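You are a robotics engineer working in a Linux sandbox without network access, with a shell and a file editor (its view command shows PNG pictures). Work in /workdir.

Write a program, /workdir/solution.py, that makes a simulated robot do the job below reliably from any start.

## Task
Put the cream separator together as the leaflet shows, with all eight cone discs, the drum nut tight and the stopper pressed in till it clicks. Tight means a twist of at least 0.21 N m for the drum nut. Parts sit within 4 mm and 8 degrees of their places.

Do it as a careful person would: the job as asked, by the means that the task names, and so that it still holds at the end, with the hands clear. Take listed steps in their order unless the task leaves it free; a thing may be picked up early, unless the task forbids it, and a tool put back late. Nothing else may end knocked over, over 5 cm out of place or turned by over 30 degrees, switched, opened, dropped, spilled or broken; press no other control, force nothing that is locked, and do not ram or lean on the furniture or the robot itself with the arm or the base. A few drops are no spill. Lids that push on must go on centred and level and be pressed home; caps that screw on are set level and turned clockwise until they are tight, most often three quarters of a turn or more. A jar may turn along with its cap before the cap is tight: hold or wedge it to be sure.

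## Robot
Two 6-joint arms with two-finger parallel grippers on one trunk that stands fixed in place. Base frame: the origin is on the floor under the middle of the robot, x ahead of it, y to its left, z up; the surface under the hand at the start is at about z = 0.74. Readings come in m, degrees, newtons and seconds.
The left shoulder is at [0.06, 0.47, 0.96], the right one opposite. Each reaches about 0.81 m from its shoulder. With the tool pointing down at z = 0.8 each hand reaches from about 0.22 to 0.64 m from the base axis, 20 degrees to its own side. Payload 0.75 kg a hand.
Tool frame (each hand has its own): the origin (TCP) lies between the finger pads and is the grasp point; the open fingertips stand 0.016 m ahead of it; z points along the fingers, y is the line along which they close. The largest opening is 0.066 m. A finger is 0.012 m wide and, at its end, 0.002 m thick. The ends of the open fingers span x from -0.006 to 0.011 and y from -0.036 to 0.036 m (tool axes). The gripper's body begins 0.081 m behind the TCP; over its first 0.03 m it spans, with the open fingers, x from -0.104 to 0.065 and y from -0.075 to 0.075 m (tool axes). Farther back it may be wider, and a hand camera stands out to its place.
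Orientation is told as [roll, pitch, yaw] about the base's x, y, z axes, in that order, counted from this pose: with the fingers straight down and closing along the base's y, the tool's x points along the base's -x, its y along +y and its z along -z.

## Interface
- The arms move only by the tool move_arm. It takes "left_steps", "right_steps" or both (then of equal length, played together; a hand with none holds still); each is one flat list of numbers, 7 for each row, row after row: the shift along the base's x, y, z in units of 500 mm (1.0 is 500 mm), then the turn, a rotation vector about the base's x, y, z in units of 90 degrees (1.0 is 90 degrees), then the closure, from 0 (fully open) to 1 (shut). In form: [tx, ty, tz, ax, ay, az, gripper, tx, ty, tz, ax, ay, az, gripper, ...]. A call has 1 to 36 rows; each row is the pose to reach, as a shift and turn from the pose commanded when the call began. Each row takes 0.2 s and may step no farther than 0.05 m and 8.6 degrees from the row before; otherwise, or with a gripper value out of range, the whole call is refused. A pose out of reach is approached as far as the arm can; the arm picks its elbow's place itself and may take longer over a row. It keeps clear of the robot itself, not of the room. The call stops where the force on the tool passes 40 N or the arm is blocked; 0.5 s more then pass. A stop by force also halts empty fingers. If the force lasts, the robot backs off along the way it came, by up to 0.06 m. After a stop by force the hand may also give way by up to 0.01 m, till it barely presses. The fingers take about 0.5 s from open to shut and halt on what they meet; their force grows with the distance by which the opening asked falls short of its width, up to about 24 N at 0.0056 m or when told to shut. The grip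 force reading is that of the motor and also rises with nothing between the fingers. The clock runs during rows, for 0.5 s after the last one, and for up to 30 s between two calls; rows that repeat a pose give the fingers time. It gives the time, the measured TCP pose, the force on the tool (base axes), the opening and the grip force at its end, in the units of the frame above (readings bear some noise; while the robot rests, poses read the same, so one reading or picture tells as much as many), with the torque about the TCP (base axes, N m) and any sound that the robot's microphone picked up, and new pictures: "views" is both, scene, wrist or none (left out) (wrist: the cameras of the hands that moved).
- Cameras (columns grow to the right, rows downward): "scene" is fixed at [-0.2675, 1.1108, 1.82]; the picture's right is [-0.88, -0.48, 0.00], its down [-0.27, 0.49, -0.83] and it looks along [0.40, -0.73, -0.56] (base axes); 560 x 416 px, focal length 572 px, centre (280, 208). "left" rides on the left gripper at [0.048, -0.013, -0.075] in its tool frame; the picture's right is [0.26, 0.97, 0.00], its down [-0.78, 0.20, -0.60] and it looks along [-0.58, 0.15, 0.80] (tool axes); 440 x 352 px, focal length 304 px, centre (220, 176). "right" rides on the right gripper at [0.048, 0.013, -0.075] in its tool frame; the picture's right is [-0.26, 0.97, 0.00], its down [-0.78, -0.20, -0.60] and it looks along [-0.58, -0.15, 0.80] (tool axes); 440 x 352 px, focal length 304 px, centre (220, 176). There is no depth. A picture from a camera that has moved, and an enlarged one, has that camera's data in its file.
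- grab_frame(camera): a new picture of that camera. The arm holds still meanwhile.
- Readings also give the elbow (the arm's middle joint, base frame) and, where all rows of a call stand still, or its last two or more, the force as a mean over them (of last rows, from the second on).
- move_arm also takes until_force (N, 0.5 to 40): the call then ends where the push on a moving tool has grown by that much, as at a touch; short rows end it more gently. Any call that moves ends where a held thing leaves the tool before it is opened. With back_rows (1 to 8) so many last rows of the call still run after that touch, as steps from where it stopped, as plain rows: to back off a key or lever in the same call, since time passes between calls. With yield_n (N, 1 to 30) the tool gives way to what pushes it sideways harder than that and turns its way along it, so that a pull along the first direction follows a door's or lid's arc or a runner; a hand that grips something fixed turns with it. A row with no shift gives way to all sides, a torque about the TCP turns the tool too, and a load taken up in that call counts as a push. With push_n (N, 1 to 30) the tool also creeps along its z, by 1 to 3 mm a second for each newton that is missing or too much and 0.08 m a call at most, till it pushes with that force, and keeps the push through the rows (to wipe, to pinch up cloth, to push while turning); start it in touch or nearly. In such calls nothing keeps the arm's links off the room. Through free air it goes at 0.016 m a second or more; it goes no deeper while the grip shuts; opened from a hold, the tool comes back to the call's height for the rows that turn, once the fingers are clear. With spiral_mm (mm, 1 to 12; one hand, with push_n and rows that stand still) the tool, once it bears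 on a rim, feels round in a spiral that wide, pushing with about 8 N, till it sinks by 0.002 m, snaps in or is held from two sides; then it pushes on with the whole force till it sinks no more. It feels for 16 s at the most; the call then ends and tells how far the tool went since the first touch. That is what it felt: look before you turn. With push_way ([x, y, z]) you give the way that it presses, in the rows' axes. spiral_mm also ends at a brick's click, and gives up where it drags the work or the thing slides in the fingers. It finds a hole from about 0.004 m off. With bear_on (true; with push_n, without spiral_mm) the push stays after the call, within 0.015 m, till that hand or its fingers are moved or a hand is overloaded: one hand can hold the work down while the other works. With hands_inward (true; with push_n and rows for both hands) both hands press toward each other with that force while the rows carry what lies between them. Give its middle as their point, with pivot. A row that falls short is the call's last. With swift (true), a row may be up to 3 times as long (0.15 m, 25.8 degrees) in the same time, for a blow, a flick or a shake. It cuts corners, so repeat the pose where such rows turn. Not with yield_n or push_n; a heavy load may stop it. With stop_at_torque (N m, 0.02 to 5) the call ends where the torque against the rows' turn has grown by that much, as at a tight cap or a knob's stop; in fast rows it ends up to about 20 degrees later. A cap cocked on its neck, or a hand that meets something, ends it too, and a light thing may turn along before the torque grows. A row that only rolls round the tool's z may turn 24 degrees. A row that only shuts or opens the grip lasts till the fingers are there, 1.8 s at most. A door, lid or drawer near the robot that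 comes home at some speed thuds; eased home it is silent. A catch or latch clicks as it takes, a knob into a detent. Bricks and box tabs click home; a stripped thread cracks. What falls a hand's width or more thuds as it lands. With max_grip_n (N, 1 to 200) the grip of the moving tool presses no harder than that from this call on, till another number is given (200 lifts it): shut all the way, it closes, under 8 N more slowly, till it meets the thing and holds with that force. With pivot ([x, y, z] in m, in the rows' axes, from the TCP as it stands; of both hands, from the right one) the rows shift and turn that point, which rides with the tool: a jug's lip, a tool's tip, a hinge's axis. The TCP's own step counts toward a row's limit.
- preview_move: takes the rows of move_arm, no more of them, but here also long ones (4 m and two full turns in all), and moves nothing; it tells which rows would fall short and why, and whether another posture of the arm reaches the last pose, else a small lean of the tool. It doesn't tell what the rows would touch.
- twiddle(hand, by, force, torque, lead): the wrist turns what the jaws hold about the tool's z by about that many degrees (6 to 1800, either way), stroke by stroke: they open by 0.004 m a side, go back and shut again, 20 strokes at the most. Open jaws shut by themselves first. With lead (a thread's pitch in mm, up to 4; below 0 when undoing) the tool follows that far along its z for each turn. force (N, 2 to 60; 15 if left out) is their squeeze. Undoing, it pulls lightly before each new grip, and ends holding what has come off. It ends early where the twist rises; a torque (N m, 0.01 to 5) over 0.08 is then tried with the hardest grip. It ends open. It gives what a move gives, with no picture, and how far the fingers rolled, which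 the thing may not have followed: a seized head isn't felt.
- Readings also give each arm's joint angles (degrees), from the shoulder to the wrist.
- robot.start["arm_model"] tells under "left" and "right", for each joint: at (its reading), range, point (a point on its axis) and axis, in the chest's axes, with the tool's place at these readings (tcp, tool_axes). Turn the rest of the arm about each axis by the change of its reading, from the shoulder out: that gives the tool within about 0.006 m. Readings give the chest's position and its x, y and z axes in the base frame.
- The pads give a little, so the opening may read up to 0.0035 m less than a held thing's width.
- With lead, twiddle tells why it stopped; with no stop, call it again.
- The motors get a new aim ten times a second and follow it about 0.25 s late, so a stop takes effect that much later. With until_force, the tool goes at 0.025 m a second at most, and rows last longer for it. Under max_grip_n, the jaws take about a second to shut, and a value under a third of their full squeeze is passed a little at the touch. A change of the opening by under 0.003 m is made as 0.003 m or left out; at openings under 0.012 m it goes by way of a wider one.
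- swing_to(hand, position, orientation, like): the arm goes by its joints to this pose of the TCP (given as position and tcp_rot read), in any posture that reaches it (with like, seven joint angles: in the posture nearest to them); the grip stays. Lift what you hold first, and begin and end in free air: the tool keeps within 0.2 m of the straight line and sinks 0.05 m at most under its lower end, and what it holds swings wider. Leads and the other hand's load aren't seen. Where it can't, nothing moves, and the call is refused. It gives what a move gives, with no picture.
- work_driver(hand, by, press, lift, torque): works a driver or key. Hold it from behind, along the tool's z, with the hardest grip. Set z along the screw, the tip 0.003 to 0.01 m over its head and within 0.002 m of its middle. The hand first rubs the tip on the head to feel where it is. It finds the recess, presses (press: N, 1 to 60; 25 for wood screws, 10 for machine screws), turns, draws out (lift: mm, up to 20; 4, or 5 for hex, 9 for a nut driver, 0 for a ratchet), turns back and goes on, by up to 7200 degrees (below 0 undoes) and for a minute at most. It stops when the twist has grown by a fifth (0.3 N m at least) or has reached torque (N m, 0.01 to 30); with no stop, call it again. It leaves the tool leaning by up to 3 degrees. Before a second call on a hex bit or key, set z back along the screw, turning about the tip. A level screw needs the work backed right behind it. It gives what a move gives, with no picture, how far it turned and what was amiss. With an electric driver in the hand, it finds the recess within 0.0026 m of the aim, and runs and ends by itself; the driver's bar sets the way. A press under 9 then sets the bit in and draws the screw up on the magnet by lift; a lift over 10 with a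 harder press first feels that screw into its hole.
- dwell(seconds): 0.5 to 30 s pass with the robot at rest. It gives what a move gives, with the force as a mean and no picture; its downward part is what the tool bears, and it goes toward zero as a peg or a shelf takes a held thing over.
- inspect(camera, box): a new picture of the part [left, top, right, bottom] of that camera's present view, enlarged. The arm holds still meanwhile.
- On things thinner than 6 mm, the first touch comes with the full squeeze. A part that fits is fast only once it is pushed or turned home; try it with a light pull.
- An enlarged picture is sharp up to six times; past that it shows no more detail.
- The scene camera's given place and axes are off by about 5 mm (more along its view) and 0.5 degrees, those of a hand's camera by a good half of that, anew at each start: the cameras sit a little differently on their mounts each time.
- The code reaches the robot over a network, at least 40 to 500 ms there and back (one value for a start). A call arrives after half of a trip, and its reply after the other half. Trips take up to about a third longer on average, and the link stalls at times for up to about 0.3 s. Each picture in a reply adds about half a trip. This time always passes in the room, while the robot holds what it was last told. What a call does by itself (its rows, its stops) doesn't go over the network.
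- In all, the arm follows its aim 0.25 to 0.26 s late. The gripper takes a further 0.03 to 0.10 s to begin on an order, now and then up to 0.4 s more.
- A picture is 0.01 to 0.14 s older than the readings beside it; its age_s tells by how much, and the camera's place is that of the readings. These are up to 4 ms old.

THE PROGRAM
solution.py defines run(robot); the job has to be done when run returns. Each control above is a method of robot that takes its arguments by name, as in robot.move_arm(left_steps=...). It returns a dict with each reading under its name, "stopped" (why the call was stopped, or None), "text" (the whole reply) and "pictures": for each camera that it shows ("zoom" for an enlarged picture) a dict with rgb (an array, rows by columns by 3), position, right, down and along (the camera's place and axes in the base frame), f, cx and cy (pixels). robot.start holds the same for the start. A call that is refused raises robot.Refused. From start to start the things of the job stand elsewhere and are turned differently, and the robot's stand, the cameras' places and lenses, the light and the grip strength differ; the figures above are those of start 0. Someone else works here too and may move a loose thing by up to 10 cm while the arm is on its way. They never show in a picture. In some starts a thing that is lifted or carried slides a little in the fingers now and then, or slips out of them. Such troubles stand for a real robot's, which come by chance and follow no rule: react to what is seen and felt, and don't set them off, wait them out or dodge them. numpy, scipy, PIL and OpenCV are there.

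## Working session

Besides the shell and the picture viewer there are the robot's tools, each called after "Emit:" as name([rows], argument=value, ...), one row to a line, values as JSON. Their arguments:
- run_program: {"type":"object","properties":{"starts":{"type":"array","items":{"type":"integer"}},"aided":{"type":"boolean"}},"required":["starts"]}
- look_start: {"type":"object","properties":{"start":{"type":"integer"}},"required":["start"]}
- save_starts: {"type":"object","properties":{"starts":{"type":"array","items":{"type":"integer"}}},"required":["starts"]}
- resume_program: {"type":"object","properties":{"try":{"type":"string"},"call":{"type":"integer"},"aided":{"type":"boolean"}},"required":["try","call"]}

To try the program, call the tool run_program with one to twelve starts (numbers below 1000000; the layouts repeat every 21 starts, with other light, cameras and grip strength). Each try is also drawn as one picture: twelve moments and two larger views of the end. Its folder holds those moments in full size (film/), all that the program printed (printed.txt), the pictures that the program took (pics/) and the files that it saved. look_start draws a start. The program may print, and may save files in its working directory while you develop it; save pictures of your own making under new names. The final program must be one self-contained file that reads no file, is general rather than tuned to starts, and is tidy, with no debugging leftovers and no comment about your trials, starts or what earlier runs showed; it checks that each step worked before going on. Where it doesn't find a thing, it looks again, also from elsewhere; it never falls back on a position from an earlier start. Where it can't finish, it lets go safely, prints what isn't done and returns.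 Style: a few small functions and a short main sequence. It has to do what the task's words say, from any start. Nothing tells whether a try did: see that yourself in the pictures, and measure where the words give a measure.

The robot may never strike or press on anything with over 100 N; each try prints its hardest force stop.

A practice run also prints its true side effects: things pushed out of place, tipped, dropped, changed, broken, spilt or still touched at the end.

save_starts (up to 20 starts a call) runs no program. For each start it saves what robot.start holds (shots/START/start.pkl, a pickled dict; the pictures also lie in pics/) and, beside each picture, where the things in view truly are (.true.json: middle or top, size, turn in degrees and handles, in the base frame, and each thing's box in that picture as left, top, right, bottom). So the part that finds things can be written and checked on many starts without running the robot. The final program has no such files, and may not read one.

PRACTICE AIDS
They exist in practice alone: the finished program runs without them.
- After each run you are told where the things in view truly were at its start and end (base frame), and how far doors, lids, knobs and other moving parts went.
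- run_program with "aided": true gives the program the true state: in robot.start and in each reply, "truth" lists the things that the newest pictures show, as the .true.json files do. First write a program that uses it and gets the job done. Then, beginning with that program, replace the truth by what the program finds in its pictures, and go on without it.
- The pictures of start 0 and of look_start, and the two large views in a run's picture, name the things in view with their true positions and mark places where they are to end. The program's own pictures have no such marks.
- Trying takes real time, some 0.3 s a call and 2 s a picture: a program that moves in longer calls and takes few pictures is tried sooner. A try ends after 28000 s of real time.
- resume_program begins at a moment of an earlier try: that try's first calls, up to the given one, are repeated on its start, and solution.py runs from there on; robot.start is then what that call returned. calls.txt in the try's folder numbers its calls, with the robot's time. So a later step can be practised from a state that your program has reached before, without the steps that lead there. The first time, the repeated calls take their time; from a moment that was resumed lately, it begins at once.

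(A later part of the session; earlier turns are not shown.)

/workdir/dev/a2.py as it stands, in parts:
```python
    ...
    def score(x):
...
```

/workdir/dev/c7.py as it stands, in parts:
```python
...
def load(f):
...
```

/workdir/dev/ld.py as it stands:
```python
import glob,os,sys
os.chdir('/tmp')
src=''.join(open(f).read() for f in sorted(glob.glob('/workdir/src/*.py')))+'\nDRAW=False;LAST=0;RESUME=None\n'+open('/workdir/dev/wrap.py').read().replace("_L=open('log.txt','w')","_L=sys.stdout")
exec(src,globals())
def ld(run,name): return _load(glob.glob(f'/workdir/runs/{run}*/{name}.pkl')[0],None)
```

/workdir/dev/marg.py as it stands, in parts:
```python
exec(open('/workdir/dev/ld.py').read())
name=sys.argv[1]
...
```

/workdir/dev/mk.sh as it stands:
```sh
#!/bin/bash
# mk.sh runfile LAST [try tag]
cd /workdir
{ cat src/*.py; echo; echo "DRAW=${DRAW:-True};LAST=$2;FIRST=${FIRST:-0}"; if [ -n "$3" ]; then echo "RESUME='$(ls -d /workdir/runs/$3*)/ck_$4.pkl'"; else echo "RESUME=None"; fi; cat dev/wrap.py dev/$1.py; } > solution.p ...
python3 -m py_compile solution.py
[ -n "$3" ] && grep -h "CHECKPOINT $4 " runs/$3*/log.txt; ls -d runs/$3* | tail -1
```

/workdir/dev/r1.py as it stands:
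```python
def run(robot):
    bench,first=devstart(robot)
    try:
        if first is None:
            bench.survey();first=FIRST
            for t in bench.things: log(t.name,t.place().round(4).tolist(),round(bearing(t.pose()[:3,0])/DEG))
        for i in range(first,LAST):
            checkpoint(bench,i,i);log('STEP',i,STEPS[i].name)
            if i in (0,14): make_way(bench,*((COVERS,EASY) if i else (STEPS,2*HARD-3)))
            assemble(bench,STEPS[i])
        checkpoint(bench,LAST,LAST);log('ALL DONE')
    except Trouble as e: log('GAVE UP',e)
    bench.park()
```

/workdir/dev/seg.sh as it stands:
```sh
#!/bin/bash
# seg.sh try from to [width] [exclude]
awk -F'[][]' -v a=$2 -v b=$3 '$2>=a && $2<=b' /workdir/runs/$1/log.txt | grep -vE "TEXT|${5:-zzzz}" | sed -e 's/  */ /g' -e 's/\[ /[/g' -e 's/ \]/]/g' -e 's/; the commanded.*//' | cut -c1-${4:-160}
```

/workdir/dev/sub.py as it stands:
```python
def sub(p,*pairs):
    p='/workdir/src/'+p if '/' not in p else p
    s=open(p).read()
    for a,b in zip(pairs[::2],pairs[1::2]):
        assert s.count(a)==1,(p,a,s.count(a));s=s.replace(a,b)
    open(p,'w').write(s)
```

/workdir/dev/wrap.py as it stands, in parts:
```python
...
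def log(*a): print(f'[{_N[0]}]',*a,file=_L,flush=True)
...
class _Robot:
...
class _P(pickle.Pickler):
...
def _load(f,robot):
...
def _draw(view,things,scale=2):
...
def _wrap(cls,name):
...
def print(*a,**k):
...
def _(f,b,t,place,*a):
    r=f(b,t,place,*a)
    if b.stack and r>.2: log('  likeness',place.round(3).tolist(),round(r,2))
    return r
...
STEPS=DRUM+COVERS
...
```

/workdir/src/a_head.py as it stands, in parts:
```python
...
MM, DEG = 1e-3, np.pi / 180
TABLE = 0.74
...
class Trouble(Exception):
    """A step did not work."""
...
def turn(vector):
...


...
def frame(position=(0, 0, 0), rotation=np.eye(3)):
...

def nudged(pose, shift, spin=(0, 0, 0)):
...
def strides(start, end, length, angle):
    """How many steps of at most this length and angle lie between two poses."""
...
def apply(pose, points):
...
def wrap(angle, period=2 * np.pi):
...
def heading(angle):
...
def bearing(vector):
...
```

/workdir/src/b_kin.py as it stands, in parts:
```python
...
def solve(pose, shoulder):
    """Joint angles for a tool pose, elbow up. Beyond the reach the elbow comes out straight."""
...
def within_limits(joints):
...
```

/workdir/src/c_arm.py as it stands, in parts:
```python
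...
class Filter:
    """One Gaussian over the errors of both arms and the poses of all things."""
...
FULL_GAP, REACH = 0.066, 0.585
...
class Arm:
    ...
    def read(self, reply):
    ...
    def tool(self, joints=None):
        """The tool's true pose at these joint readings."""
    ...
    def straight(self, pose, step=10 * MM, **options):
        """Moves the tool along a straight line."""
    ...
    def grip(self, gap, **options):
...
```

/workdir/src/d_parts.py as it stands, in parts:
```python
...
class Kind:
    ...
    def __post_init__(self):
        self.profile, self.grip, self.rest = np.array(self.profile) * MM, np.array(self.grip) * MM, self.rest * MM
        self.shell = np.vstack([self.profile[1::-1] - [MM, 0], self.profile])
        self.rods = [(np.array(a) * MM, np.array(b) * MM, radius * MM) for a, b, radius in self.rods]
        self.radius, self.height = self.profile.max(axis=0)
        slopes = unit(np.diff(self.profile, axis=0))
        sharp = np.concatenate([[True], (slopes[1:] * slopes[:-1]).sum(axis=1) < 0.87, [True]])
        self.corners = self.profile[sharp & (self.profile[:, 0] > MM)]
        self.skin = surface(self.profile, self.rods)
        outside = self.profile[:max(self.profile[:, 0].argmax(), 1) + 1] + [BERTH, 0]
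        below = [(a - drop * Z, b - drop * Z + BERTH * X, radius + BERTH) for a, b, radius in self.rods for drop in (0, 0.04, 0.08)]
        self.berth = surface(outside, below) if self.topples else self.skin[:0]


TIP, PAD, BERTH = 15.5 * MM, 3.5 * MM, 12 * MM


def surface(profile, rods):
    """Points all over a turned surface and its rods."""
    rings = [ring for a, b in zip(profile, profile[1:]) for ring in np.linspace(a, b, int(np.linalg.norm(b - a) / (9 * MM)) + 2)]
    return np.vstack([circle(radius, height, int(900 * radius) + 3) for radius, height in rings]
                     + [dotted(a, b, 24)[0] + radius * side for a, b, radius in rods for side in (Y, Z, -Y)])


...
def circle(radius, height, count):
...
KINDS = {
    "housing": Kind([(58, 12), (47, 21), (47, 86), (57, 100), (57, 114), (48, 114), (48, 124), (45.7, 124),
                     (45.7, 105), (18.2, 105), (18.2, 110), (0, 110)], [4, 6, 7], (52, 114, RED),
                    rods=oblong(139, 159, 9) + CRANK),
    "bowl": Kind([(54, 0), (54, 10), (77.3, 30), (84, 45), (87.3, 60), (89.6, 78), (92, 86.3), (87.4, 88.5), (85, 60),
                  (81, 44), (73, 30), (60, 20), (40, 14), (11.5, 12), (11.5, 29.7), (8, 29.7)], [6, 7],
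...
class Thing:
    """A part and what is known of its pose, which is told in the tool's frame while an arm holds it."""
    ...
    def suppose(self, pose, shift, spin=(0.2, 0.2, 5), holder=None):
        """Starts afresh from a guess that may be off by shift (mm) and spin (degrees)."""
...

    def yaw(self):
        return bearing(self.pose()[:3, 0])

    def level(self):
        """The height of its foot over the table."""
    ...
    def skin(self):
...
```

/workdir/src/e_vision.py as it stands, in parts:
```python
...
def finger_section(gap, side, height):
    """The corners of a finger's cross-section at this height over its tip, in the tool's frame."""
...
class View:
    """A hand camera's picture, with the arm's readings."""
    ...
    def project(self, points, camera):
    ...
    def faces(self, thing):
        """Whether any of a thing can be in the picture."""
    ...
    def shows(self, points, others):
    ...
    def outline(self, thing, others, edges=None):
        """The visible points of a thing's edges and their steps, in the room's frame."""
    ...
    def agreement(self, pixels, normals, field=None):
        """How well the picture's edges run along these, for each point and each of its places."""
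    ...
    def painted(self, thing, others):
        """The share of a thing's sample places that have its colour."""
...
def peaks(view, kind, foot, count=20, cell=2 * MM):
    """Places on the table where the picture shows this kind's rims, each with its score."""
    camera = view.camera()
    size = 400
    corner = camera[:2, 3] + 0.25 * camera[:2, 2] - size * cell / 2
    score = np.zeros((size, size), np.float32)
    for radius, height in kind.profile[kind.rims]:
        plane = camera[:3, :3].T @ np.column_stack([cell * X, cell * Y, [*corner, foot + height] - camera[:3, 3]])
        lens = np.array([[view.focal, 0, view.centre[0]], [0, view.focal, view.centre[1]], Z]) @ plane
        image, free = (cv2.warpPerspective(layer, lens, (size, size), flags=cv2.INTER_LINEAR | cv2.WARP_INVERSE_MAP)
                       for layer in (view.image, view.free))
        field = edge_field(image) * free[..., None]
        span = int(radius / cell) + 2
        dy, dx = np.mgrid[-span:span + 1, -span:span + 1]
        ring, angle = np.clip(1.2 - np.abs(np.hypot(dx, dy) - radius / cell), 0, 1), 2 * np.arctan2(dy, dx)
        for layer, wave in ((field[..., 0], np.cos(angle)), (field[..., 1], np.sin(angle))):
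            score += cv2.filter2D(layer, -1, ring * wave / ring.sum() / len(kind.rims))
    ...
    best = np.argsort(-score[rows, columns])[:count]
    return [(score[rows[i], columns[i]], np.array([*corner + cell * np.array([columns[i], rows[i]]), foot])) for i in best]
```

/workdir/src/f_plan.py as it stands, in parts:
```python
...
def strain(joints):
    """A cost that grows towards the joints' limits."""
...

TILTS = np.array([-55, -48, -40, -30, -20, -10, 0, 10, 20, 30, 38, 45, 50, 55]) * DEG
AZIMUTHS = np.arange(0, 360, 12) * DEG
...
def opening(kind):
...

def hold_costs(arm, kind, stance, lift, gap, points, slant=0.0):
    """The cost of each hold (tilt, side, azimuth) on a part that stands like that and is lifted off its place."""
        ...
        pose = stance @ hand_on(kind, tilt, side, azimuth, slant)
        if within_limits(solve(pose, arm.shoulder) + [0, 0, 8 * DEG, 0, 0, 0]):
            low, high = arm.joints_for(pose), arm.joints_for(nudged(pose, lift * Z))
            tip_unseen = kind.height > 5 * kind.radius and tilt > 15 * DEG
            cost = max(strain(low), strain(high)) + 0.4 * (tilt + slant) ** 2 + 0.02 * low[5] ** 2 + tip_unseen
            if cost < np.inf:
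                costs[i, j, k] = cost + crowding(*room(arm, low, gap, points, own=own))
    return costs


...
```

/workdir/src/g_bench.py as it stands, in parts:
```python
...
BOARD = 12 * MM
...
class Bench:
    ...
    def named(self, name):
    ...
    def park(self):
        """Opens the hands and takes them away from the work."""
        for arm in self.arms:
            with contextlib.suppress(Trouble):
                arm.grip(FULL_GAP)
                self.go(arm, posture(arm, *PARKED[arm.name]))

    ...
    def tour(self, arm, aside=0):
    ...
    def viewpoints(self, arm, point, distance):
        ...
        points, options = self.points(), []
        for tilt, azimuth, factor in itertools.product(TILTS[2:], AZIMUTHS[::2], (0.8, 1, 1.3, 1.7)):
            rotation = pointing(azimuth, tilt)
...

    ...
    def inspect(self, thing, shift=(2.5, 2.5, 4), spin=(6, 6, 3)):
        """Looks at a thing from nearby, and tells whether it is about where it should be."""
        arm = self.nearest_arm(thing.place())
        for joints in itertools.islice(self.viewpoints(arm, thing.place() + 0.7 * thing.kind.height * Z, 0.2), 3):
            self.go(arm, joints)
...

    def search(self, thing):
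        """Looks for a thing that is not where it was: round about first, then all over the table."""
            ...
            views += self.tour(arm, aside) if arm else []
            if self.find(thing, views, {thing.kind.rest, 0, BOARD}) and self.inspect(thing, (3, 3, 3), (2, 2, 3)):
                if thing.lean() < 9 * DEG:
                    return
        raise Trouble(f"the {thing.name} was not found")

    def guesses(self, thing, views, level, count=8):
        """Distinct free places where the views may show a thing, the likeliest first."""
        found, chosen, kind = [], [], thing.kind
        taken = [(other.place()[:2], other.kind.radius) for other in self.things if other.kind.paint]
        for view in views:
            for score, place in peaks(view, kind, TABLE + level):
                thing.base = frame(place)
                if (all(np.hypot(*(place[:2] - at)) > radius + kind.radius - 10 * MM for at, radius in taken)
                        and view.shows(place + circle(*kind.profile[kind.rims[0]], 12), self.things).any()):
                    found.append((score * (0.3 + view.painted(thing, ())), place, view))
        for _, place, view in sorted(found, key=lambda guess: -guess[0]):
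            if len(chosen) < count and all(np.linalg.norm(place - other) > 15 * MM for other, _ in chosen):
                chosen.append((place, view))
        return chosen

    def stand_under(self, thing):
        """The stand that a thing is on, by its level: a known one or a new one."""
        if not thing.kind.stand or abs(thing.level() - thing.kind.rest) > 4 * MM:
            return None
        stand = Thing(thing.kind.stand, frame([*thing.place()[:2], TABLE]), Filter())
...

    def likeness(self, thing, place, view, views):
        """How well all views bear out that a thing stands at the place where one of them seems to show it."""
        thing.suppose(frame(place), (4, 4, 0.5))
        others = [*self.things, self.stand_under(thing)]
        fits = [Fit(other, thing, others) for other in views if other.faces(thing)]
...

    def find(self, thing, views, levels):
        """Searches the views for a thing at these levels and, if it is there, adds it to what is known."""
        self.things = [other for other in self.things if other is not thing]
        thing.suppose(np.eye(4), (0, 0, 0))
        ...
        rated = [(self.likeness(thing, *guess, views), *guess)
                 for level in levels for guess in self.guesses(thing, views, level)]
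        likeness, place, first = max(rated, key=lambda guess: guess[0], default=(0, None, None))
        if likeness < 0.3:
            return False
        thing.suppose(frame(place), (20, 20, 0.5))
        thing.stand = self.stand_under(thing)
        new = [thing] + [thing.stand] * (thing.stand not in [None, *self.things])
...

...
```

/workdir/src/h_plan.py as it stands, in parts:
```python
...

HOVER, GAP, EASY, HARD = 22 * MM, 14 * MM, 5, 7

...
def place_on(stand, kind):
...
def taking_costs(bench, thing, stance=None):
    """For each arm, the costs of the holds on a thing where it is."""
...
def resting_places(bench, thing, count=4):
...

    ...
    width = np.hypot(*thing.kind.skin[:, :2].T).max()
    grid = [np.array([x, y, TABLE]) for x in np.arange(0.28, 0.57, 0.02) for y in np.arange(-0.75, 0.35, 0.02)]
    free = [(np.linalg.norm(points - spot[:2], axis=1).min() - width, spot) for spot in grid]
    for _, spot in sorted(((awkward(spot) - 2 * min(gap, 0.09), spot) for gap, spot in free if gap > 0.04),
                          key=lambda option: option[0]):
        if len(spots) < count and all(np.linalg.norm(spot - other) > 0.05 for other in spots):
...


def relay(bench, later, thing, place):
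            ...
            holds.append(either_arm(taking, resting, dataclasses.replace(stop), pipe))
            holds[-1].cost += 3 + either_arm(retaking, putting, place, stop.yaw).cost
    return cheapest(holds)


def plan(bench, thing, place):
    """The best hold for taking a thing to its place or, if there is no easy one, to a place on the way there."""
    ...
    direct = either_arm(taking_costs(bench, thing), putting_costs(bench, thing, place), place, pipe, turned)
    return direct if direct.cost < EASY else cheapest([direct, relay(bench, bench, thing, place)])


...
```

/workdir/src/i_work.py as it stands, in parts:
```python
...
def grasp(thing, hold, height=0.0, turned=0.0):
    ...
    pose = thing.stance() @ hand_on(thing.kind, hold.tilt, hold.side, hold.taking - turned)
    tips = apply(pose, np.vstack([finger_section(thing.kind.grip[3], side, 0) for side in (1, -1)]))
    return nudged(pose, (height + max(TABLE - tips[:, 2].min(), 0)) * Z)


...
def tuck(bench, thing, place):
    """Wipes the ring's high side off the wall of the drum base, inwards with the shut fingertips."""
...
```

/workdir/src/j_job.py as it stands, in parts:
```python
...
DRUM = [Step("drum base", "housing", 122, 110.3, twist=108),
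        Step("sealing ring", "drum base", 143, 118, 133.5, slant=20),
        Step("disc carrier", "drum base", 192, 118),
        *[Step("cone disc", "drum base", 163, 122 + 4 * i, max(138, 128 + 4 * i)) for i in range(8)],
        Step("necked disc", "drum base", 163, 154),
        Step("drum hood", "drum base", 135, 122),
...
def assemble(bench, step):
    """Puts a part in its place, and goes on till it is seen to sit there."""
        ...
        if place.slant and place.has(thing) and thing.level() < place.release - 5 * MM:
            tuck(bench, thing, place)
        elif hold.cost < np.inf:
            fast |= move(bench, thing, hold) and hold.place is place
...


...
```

View /tmp/m.png

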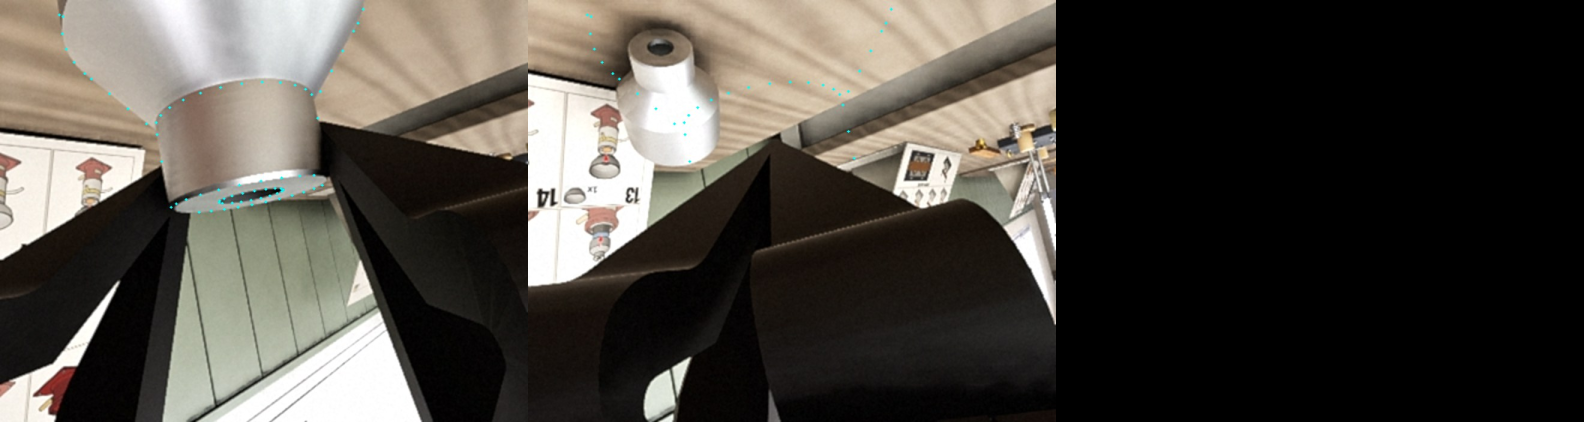

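```bash
cd /workdir; for d in runs/*/; do f=$d/log.txt; [ -f $f ] || continue; n=$(grep -cE " MOVE |look . held|TAKE" $f); m=$(grep -cE " MOVE " $f); g=$(grep -c "grip 0.0" $f); s=$(grep -ciE "slipped|STOPPED.*left the tool" $f);  [ $g -gt 0 ] && echo -n "$(basename $d):$m/$g/$s  "; done; echo; grep -l "left the tool" runs/*/printed.txt runs/*/calls.txt 2>/dev/null | head; grep -h "look . held" runs/03[78]*/log.txt | awk '{for(i=1;i<=NF;i++) if($i=="ch"){s="";for(j=i+1;j<=i+8;j++) s=s" "$j; print s; break}}' | head -0
```

```text
010_start0:0/1/0  014_start0:0/1/1  015_start0:0/1/0  016_start0:0/3/0  017_start0:0/1/0  018_start0:0/4/0  019_start0:0/6/0  020_start0:0/4/0  021_start0:0/2/0  022_start0:0/1/0  023_start3:0/2/0  023_start4:0/2/0  024_start0:0/27/0  031_start28:0/1/0  031_start29:0/1/0  031_start4:0/1/0  033_start0:12/11/0  033_start29:7/7/0  033_start4:14/8/0  035_start0:1/1/0  035_start2:1/1/0  035_start29:1/1/0  035_start4:1/1/0  036_start0:0/1/0  036_start2:0/1/0  036_start4:0/1/0  037_start0:26/96/6  037_start1:24/79/0  037_start2:9/9/0  037_start4:29/65/9  037_start5:26/51/3  037_start6:33/61/6  037_start7:28/53/3  037_start8:24/61/0  038_start0:3/4/3  038_start4:5/15/0  038_start8:4/16/0  
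```

```bash
cd /workdir; rm -rf /tmp/src_bak4; cp -r src /tmp/src_bak4; cat > /tmp/e.py <<'EOF'
exec(open('dev/sub.py').read())
sub('j_job.py','''            tuck(bench, thing, place)
''','''            with contextlib.suppress(Trouble):
                tuck(bench, thing, place)
''')
sub('d_parts.py','''        self.berth = surface(outside, below) if self.topples else self.skin[:0]
''','''        self.berth = surface(outside, below) if self.topples else self.skin[:0]
        self.tall = len(self.grip) > 0 and self.grip[0] == 0 and self.height > 1.2 * self.radius

    def fallen(self):
        """Its pose as it lies on the longest edge of its hull, with its middle over the origin."""
        hull = self.profile[ConvexHull(self.profile).vertices]
        low, high = max(((a, b) for a, b in zip(hull, np.roll(hull, -1, axis=0)) if b[1] > a[1]),
                        key=lambda edge: edge[1][1] - edge[0][1])
        rotation = turn((np.pi - bearing(high - low)) * -Y).T
        rotation = turn(bearing(high - low) * Y)
        return frame(-rotation[0, 2] * self.height / 2 * X - (rotation[2, ::2] @ low) * Z, rotation)
''','''        rotation = turn((np.pi - bearing(high - low)) * -Y).T
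''','')
sub('e_vision.py','''    """Places on the table where the picture shows this kind's rims, each with its score."""''',
'''    """Upright poses in which the picture shows this kind's rims, each with its score."""''',
'''    return [(score[rows[i], columns[i]], np.array([*corner + cell * np.array([columns[i], rows[i]]), foot])) for i in best]
''','''    return [(score[rows[i], columns[i]], frame([*corner + cell * np.array([columns[i], rows[i]]), foot])) for i in best]


def grid(xs, ys, z):
    return np.array(list(itertools.product(xs, ys, [z])))


@functools.cache
def sprawls(view, name):
    """Poses in which the picture shows a part lying on its side, each with its score."""
    thing, camera, found = Thing(name, np.eye(4), Filter()), view.camera(), []
    field, fallen = cv2.GaussianBlur(view.field * view.free[..., None], (0, 0), 1.5), thing.kind.fallen()
    shifts = grid(*[np.arange(-24, 25, 3) * MM] * 2, 0)
    spots = grid(np.arange(0.22, 0.8, 0.05), np.arange(-0.95, 0.6, 0.05), TABLE)
    spots = spots[view.shows(spots, ()) & (np.linalg.norm(spots - camera[:3, 3], axis=1) < 0.5)]
    for spot, yaw in itertools.product(spots, np.arange(0, 360, 10) * DEG):
        thing.base = frame(spot, turn(yaw * Z)) @ fallen
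        points, steps = (column[::2] for column in view.outline(thing, ()))
        if len(points) > 10:
            _, normals, lengths = view.normals(points, steps, camera)
            pixels = view.project((points[:, None] + shifts).reshape(-1, 3), camera).reshape(len(points), -1, 2)
            scores = lengths @ view.agreement(pixels, normals, field) / (lengths.sum() + 50)
            found.append((scores.max(), nudged(thing.base, shifts[scores.argmax()])))
    return sorted(found, key=lambda guess: -guess[0])[:60]
''')
sub('g_bench.py','''            if self.find(thing, views, {thing.kind.rest, 0, BOARD}) and self.inspect(thing, (3, 3, 3), (2, 2, 3)):
                if thing.lean() < 9 * DEG:
                    return
''','''            if self.find(thing, views, {thing.kind.rest, 0, BOARD}, thing.kind.tall):
                lean = thing.lean()
                if self.inspect(thing, (3, 3, 3), (2, 2, 3)) and abs(thing.lean() - lean) < 9 * DEG:
                    return
''','''    def guesses(self, thing, views, level, count=8):
        """Distinct free places where the views may show a thing, the likeliest first."""
''','''    def guesses(self, thing, views, level, count=8):
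        """Distinct free poses in which the views may show a thing, the likeliest first; with no level it is lying."""
''','''            for score, place in peaks(view, kind, TABLE + level):
                thing.base = frame(place)
                if (all(np.hypot(*(place[:2] - at)) > radius + kind.radius - 10 * MM for at, radius in taken)
                        and view.shows(place + circle(*kind.profile[kind.rims[0]], 12), self.things).any()):
                    found.append((score * (0.3 + view.painted(thing, ())), place, view))
        for _, place, view in sorted(found, key=lambda guess: -guess[0]):
            if len(chosen) < count and all(np.linalg.norm(place - other) > 15 * MM for other, _ in chosen):
                chosen.append((place, view))
''','''            for score, pose in sprawls(view, thing.name) if level is None else peaks(view, kind, TABLE + level):
                thing.base = pose
                if (all(np.hypot(*(thing.middle()[:2] - at)) > radius + kind.radius - 10 * MM for at, radius in taken)
                        and view.shows(apply(pose, circle(*kind.profile[kind.rims[0]], 12)), self.things).any()):
                    found.append((score * (0.3 + view.painted(thing, ())), pose, view))
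        for _, pose, view in sorted(found, key=lambda guess: -guess[0]):
            if len(chosen) < count and all(strides(pose, other, 15 * MM, 15 * DEG) > 1 for other, _ in chosen):
                chosen.append((pose, view))
''','''        if not thing.kind.stand or abs(thing.level() - thing.kind.rest) > 4 * MM:
''','''        if not thing.kind.stand or abs(thing.level() - thing.kind.rest) > 4 * MM or thing.lean() > 45 * DEG:
''','''    def likeness(self, thing, place, view, views):
        """How well all views bear out that a thing stands at the place where one of them seems to show it."""
        thing.suppose(frame(place), (4, 4, 0.5))
''','''    def likeness(self, thing, pose, view, views):
        """How well all views bear out that a thing has the pose in which one of them seems to show it."""
        thing.suppose(pose, (4, 4, 0.5))
''','''    def find(self, thing, views, levels):
        """Searches the views for a thing at these levels and, if it is there, adds it to what is known."""
''','''    def find(self, thing, views, levels, lying=False):
        """Searches the views for a thing at these levels, or lying, and adds it to what is known if it is there."""
''','''                 for level in levels for guess in self.guesses(thing, views, level)]
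        likeness, place, first''','''                 for level in [*levels, *[None] * bool(lying)] for guess in self.guesses(thing, views, level)]
        likeness, pose, first''','''        thing.suppose(frame(place), (20, 20, 0.5))
''','''        thing.suppose(pose, (20, 20, 0.5))
''','''thing.place() + 0.7 * thing.kind.height * Z, 0.2)''','''thing.middle(), 0.2)''')
sub('d_parts.py','''    def yaw(self):
''','''    def middle(self):
        return apply(self.pose(), 0.6 * self.kind.height * Z)

    def yaw(self):
''')
sub('f_plan.py','38, 45, 50, 55]) * DEG','38, 45, 50, 55, 65, 78]) * DEG',
'''        if within_limits(solve(pose, arm.shoulder) + [0, 0, 8 * DEG, 0, 0, 0]):
''','''        if abs(pose[2, 1]) < 0.35 and within_limits(solve(pose, arm.shoulder) + [0, 0, 8 * DEG, 0, 0, 0]):
''','''            cost = max(strain(low), strain(high)) + 0.4 * (tilt + slant) ** 2 + 0.02 * low[5] ** 2 + tip_unseen
''','''            leaning = (1.6 if kind.tall else 0.4) * (tilt + slant) ** 2 + 3 * (tilt > 60 * DEG) + 10 * pose[2, 1] ** 2
            cost = max(strain(low), strain(high)) + leaning + 0.02 * low[5] ** 2 + tip_unseen
''')
sub('g_bench.py','itertools.product(TILTS[2:], AZIMUTHS[::2]','itertools.product(TILTS[2:-2], AZIMUTHS[::2]')
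sub('h_plan.py','''    return direct if direct.cost < EASY else''','''    return direct if direct.cost < RELAY + 0.5 else''','holds[-1].cost += 3 + either','holds[-1].cost += RELAY + either',
'HOVER, GAP, EASY, HARD = 22 * MM, 14 * MM, 5, 7','HOVER, GAP = 22 * MM, 14 * MM\nRELAY, EASY, HARD = 2, 5, 7',
'''    grid = [np.array([x, y, TABLE]) for x in np.arange(0.28, 0.57, 0.02) for y in np.arange(-0.75, 0.35, 0.02)]
    free = [(np.linalg.norm(points - spot[:2], axis=1).min() - width, spot) for spot in grid]
''','''    free = [(np.linalg.norm(points - spot[:2], axis=1).min() - width, spot)
            for spot in grid(np.arange(0.28, 0.57, 0.02), np.arange(-0.75, 0.35, 0.02), TABLE)]
''')
sub('/workdir/dev/wrap.py',"log('  likeness',place.round(3).tolist(),round(r,2))","log('  likeness',place[:3,3].round(3).tolist(),round(np.degrees(np.arccos(min(place[2,2],1)))),round(r,2))")
EOF
python3 /tmp/e.py; cat > dev/lie.py <<'EOF'
exec(open('/workdir/dev/ld.py').read())
for n,k in KINDS.items():
    if k.tall: f=k.fallen();print(n,round(np.degrees(np.arccos(f[2,2]))),f[:3,3]/MM,apply(f,k.skin)[:,2].min()/MM)
run,vn,name,lo,hi=sys.argv[1:6]
b=ld(run,vn)[0];st,T=pickle.load(open(f'/workdir/runs/{run}/tour.pkl','rb'));print(len(T))
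views=[]
for an,j,pic in T[int(lo):int(hi)]:
    arm=b.right if an=='right' else b.left;arm.joints=j;arm.gap=FULL_GAP;views.append(View(arm,pic))
t=b.named(name)[0];t0=time.time()
print(b.find(t,views,{t.kind.rest,0,BOARD},True),t.middle().round(3).tolist(),t.lean()/DEG,bearing(t.pose()[:3,2])/DEG,time.time()-t0)
ims=[_draw(v,[t],1) for v in views if v.faces(t)][:6]
cv2.imwrite('/tmp/m.png',np.vstack([np.hstack((ims+[ims[0]*0]*6)[i:i+3]) for i in (0,3)]))
_P(open('/tmp/lie.pkl','wb')).dump((b,))
EOF
python3 dev/lie.py 038_start0 v_0164 'drum hood' 22 44
```

```text
drum base 113 [-43.7   0.   43.3] 0.0
drum hood 113 [-34.6   0.   46.1] 0.0
disc carrier 109 [-27.4   0.   27.9] 0.0
necked disc 113 [-17.5   0.   27.4] 0.0
stopper 86 [-49.9   0.    5.9] 0.0
66
[0]   likeness [0.831, -0.047, 0.74] 0 0.2
[0]   likeness [0.716, -0.098, 0.786] 113 0.21
False [0.734, -0.71, 0.769] 112.50168518414493 130.0 71.59914207458496
```

```bash
cd /workdir; cat > /tmp/q.py <<'EOF'
exec(open('/workdir/dev/ld.py').read())
b=ld('038_start0','v_0164')[0];st,T=pickle.load(open(f'/workdir/runs/038_start0/tour.pkl','rb'))
t=b.named('drum hood')[0];ims=[]
for i,(an,j,pic) in enumerate(T):
    if i<22: continue
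    arm=b.right if an=='right' else b.left;arm.joints=j;arm.gap=FULL_GAP;v=View(arm,pic)
    if v.shows(np.array([[.65,.164,.77]]),()).all():
        s=sprawls(v,'drum hood');print(i,an,np.linalg.norm(v.camera()[:3,3]-[.65,.164,.77]).round(2),[(round(float(a),2),p[:2,3].round(2).tolist(),round(bearing(p[:3,2])/DEG)) for a,p in s[:3]])
        if s: t.suppose(s[0][1],(0,0,0))
        ims.append(_draw(v,[t],1))
cv2.imwrite('/tmp/m.png',np.vstack([np.hstack((ims+[ims[0]*0]*6)[i:i+3]) for i in (0,3)]))
EOF
python3 /tmp/q.py
```

```text
31 right 0.56 [(0.24, [0.32, 0.07], 90), (0.24, [0.35, 0.09], 170), (0.24, [0.25, 0.07], 100)]
44 right 0.53 [(0.28, [0.36, 0.2], -130), (0.28, [0.48, -0.19], -70), (0.28, [0.35, 0.2], -120)]
52 left 0.46 [(0.22, [0.34, -0.13], 100), (0.21, [0.61, 0.2], 140), (0.21, [0.65, 0.21], 130)]
53 left 0.4 [(0.29, [0.67, 0.2], -120), (0.24, [0.67, 0.19], -130), (0.24, [0.54, 0.0], -140)]
55 left 0.37 [(0.32, [0.67, 0.19], -120), (0.28, [0.67, 0.19], -130), (0.23, [0.67, 0.19], -130)]
61 left 0.42 [(0.25, [0.67, 0.2], -120), (0.22, [0.59, 0.0], 0), (0.21, [0.55, -0.05], 130)]
64 left 0.39 [(0.3, [0.67, 0.19], -120), (0.29, [0.65, 0.19], -50), (0.29, [0.65, 0.19], -40)]
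```

View /tmp/m.png

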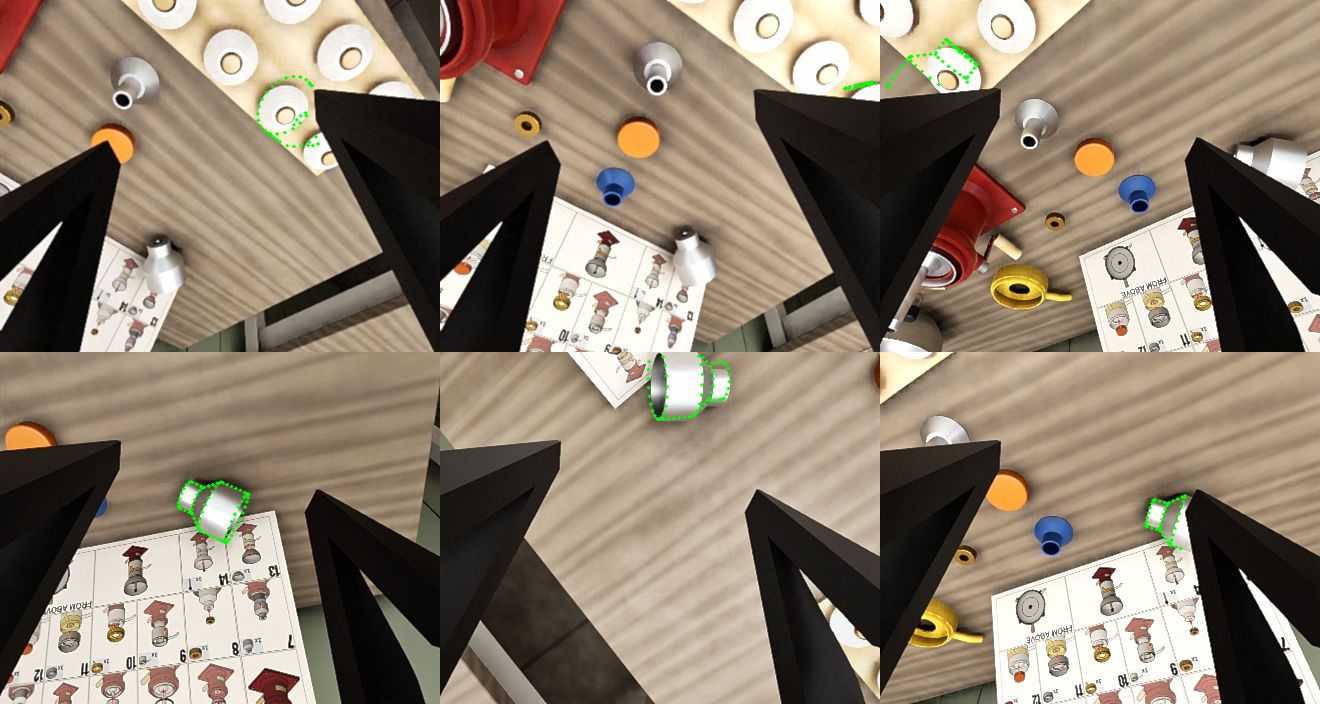

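```bash
cd /workdir; cat > /tmp/e.py <<'EOF'
exec(open('dev/sub.py').read())
sub('f_plan.py','''        if abs(pose[2, 1]) < 0.35 and within_limits''','''        if lowest_tip(pose, gap) > TABLE - 1.5 * MM and within_limits''',
''' + 3 * (tilt > 60 * DEG) + 10 * pose[2, 1] ** 2
''',''' + 3 * (tilt > 60 * DEG)
''','''def hold_costs(''','''def lowest_tip(pose, gap):
    return min(apply(pose, finger_section(gap, side, 0))[:, 2].min() for side in (1, -1))


def hold_costs(''')
sub('i_work.py','''    tips = apply(pose, np.vstack([finger_section(thing.kind.grip[3], side, 0) for side in (1, -1)]))
    return nudged(pose, (height + max(TABLE - tips[:, 2].min(), 0)) * Z)
''','''    return nudged(pose, (height + max(TABLE - lowest_tip(pose, opening(thing.kind)), 0)) * Z)
''')
EOF
python3 /tmp/e.py; cat >> dev/lie.py <<'EOF'
for a,c in taking_costs(b,t).items(): print(a.name,[(int(round(TILTS[i]/DEG)),round(float(c[i].min()),1)) for i in range(len(TILTS)) if c[i].min()<np.inf])
h=plan(b,t,[s for s in STEPS if s.name==name][0].place(b) if name!='stopper' else place_on(b.named('block')[0],t.kind));print(h.cost,h.arm and h.arm.name,h.tilt and h.tilt/DEG,h.place and h.place.anchor.name)
EOF
python3 dev/lie.py 038_start0 v_0164 'drum hood' 44 66 & grep -E "SEARCH|FOUND|GAVE" runs/037_start6/log.txt | cut -c1-150; grep -h "truth" runs/037_start6/log.txt | tail -3; ls runs/037_start6/v_* | tail -2; wait
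```

```text
[328]  SEARCH stopper [0.566, -0.382, 0.745]
[340]  FOUND stopper [0.422, -0.367, 0.745]
[1772]  SEARCH stopper [0.421, -0.368, 0.744]
[1870] GAVE UP the stopper was not found
[1749]      truth [0.458, -0.17, 0.95] [0.932, 0.968] yaw -125.0 tilt 1 est [0.471, -0.142, 0.9496] -125
[1760]      truth [0.46, -0.171, 0.945] [0.926, 0.964] yaw -125.0 tilt 2 est [0.4733, -0.1429, 0.9445] -124
[1766]      truth [0.459, -0.171, 0.942] [0.926, 0.959] yaw -125.0 tilt 0 est [0.4732, -0.1429, 0.9412] -124
runs/037_start6/v_1770.pkl
runs/037_start6/v_1772.pkl
drum base 113 [-43.7   0.   43.3] 0.0
drum hood 113 [-34.6   0.   46.1] 0.0
disc carrier 109 [-27.4   0.   27.9] 0.0
necked disc 113 [-17.5   0.   27.4] 0.0
stopper 86 [-49.9   0.    5.9] 0.0
66
[0]   likeness [0.255, 0.561, 0.786] 113 0.35
[0]   likeness [0.388, 0.51, 0.786] 113 0.21
[0]   likeness [0.329, 0.561, 0.786] 113 0.31
[0]   likeness [0.314, 0.52, 0.786] 113 0.22
[0]   likeness [0.672, 0.192, 0.786] 113 0.45
True [0.647, 0.158, 0.769] 112.42981128749808 -124.26871511636004 79.7080762386322
right []
left [(78, 7.5)]
17.864575713911655 left 78.0 mark
```

```bash
cd /workdir; sed -i 's/np.arange(-0.95, 0.6, 0.05), TABLE/np.arange(-0.95, 0.46, 0.05), TABLE/' src/e_vision.py; python3 dev/lie.py 037_start6 v_1772 'stopper' 22 44 | tail -12;  dev/seg.sh 037_start6 300 345 150 | grep -E "truth|TROUBLE|STOP|like" | tail
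```

```text
disc carrier 109 [-27.4   0.   27.9] 0.0
necked disc 113 [-17.5   0.   27.4] 0.0
stopper 86 [-49.9   0.    5.9] 0.0
66
[0]   likeness [0.579, -0.578, 0.746] 86 0.51
[0]   likeness [0.593, -0.573, 0.746] 86 0.36
[0]   likeness [0.561, -0.576, 0.746] 86 0.31
[0]   likeness [0.582, -0.558, 0.746] 86 0.34
True [0.569, -0.518, 0.75] 86.04193852708204 101.02802175738755 62.06727194786072
right [(-55, 3.5), (-48, 30.2), (50, 9.0), (55, 4.1), (65, 6.7), (78, 7.4)]
left []
5.35473081304021 right -55.0 block
[336] likeness [0.417, -0.376, 0.74] 0.3
[336] likeness [0.415, -0.378, 0.745] 0.56
[342] truth [0.566, -0.045, 0.769] [0.74, 0.798] yaw 103.0 tilt 0 est [0.5629, -0.0387, 0.7695] -2
[345] truth [0.326, -0.103, 0.787] [0.74, 0.835] yaw -84.0 tilt 0 est [0.3232, -0.0988, 0.7875] 0
```

View /tmp/m.png

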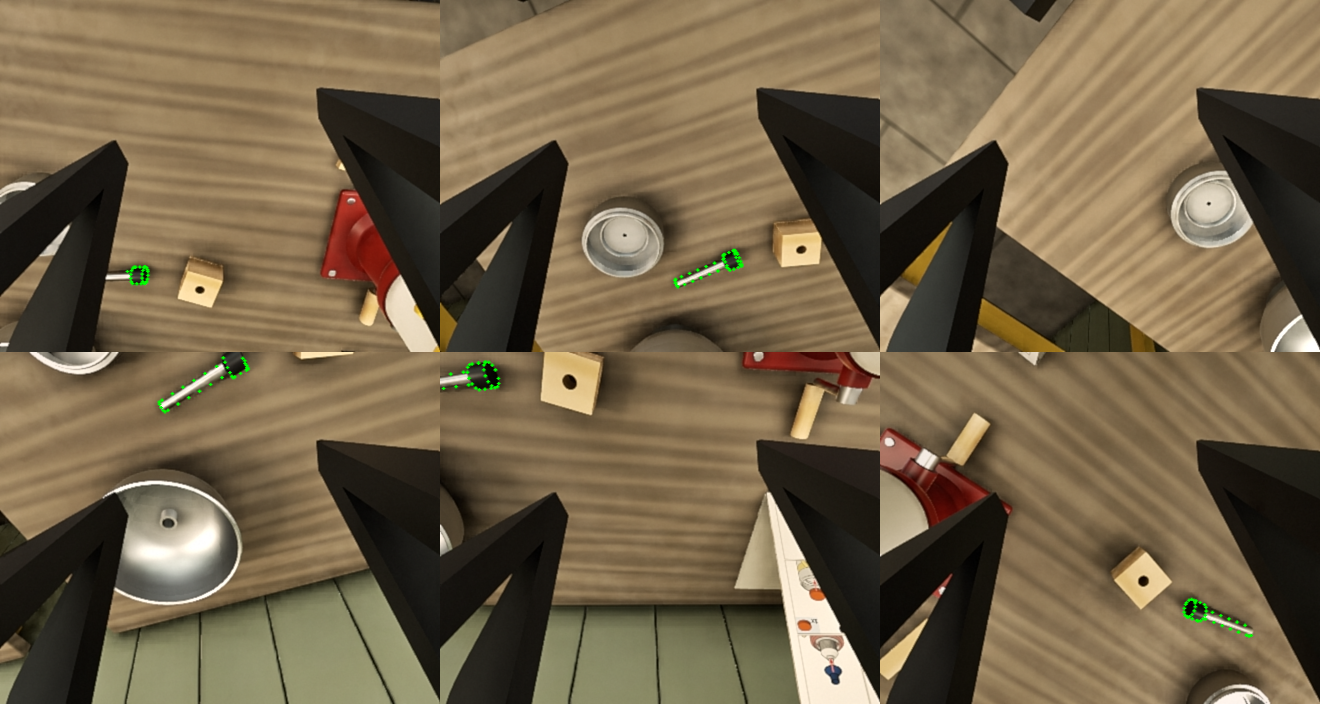

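```bash
cd /workdir; cat > dev/r11.py <<'EOF'
def run(robot):
    robot=_Robot(robot)
    b,arm,pic,t,a=_load('/workdir/runs/038_start0/v_0164.pkl',robot);_B[0]=b;_N[0]=164
    try:
        b.search(t);assemble(b,DRUM[12]);log('ALL DONE')
    except Trouble as e: log('GAVE UP',e)
    b.park()
EOF
dev/mk.sh r11 20
```

```text
runs/039_start0
```

Emit:
resume_program(try="038_start0", call=164, aided=true)

```text
start 0: the program ran to its end; ended at 582 s after 108 calls; force stops 0; side effects: none; picture: runs/040_start0/film.png
truly, at the start (base frame, m): drum base middle [0.257, -0.197, 0.787], turned -101.0 degrees; sealing ring middle [0.329, -0.301, 0.754], turned -83.0 degrees; disc carrier middle [0.436, -0.054, 0.769], turned -20.0 degrees; cone disc middle [0.239, 0.172, 0.771], turned -88.0 degrees; cone disc middle [0.243, 0.086, 0.771], turned -88.0 degrees; cone disc middle [0.246, 0.0, 0.771], turned -88.0 degrees; cone disc middle [0.25, -0.086, 0.771], turned -88.0 degrees; cone disc middle [0.325, 0.175, 0.771], turned -88.0 degrees; cone disc middle [0.329, 0.089, 0.771], turned -88.0 degrees; cone disc middle [0.332, 0.003, 0.771], turned -88.0 degrees; cone disc middle [0.336, -0.083, 0.771], turned -88.0 degrees; necked top disc middle [0.615, -0.008, 0.759], turned -7.0 degrees; drum hood middle [0.486, 0.125, 0.777], turned -179.0 degrees; skim milk spout middle [0.352, -0.483, 0.779], turned 139.0 degrees; cream spout middle [0.707, -0.306, 0.756], turned 31.0 degrees; float chamber middle [0.38, -0.819, 0.76], turned -28.0 degrees
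truly, at the end (base frame, m): drum base middle [0.473, -0.25, 0.897], turned -87.0 degrees; sealing ring middle [0.472, -0.249, 0.86], turned 29.0 degrees; disc carrier middle [0.436, -0.054, 0.769], turned -20.0 degrees; cone disc middle [0.239, 0.172, 0.771], turned -88.0 degrees; cone disc middle [0.243, 0.086, 0.771], turned -88.0 degrees; cone disc middle [0.246, 0.0, 0.771], turned -88.0 degrees; cone disc middle [0.25, -0.086, 0.771], turned -88.0 degrees; cone disc middle [0.325, 0.175, 0.771], turned -88.0 degrees; cone disc middle [0.329, 0.089, 0.771], turned -88.0 degrees; cone disc middle [0.332, 0.003, 0.771], turned -88.0 degrees; cone disc middle [0.336, -0.083, 0.771], turned -88.0 degrees; necked top disc middle [0.615, -0.008, 0.759], turned -7.0 degrees; drum hood middle [0.474, -0.25, 0.9], turned 167.0 degrees; skim milk spout middle [0.352, -0.483, 0.779], turned 139.0 degrees; cream spout middle [0.707, -0.306, 0.756], turned 31.0 degrees; float chamber middle [0.38, -0.819, 0.76], turned -28.0 degrees
truly, parts that move: cream separator crank turns from 0 (shut) to 360 (open) degrees: 0 at the start, 0 to 0 on the way, 0 at the end
```

```bash
cd /workdir; cat > dev/ev.sh <<'EOF'
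#!/bin/bash
# ev.sh try [width] : events
grep -E "TROUBLE|GAVE|SEARCH|FOUND|STOPPED|SOUND|ALL DONE|MOVE|BAD|TUCK|thud|likeness" /workdir/runs/$1/log.txt | sed -e 's/  */ /g' -e 's/\[ /[/g' -e 's/; the commanded.*//' | cut -c1-${2:-150}
EOF
chmod +x dev/ev.sh; dev/ev.sh 040_start0
```

```text
[164] SEARCH drum hood [0.488, 0.124, 0.739]
[172] likeness [0.669, 0.195, 0.786] 113 0.54
[172] likeness [0.649, 0.198, 0.786] 113 0.27
[172] likeness [0.641, 0.179, 0.786] 113 0.3
[172] likeness [0.64, 0.17, 0.786] 113 0.24
[174] FOUND drum hood [0.67, 0.193, 0.786]
[174] MOVE drum hood [0.67, 0.193, 0.786] left cost 18.1 tilt 78 side 1 az 264 240 to mark [0.44, 0.05]
[217] MOVED True drum hood rel [-34.4 299.7 -0.1] lean [0.2 0.2] yaw -150 aside 1.5 over 0.0
[217] MOVE drum hood [0.44, 0.049, 0.74] right cost 0.8 tilt 20 side 1 az 60 24 to drum base [0.474, -0.251]
[268] MOVED True drum hood rel [1.8 0.5 122. ] lean [-0.8 -0.4] yaw 173 aside 1.6 over 0.5
[268] ALL DONE
```

```bash
cd /workdir; { cat <<'EOF'
_DROPPED=[];_RNG=np.random.default_rng(int(time.time()*1000)%100000)
@_wrap(None,'measure_held')
def _(f,b,t):
    f(b,t)
    if _DROPPED.count(t.name)<1+(t.name=='cone disc') and np.linalg.norm((t.place()-b.stack[0].place())[:2])>.08:
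        _DROPPED.append(t.name);arm=t.holder
        sh=_RNG.uniform(5,30)*MM*heading(_RNG.uniform(0,6.28))+20*MM*Z
        sp=_RNG.uniform(0,35 if t.kind.tall else 8)*DEG*arm.tool()[:3,1]*_RNG.choice([-1,1])
        log(' TROUBLE test drop',t.name,sh/MM,np.linalg.norm(sp)/DEG)
        arm.straight(nudged(arm.tool(),20*MM*Z));arm.straight(nudged(arm.tool(),sh-20*MM*Z,sp))
        arm.grip(min(arm.gap+12*MM,FULL_GAP));arm.gap=0;raise Trouble('dropped')
EOF
cat dev/r1.py; } > dev/r12.py; dev/mk.sh r12 20
```

```text
runs/040_start0
```

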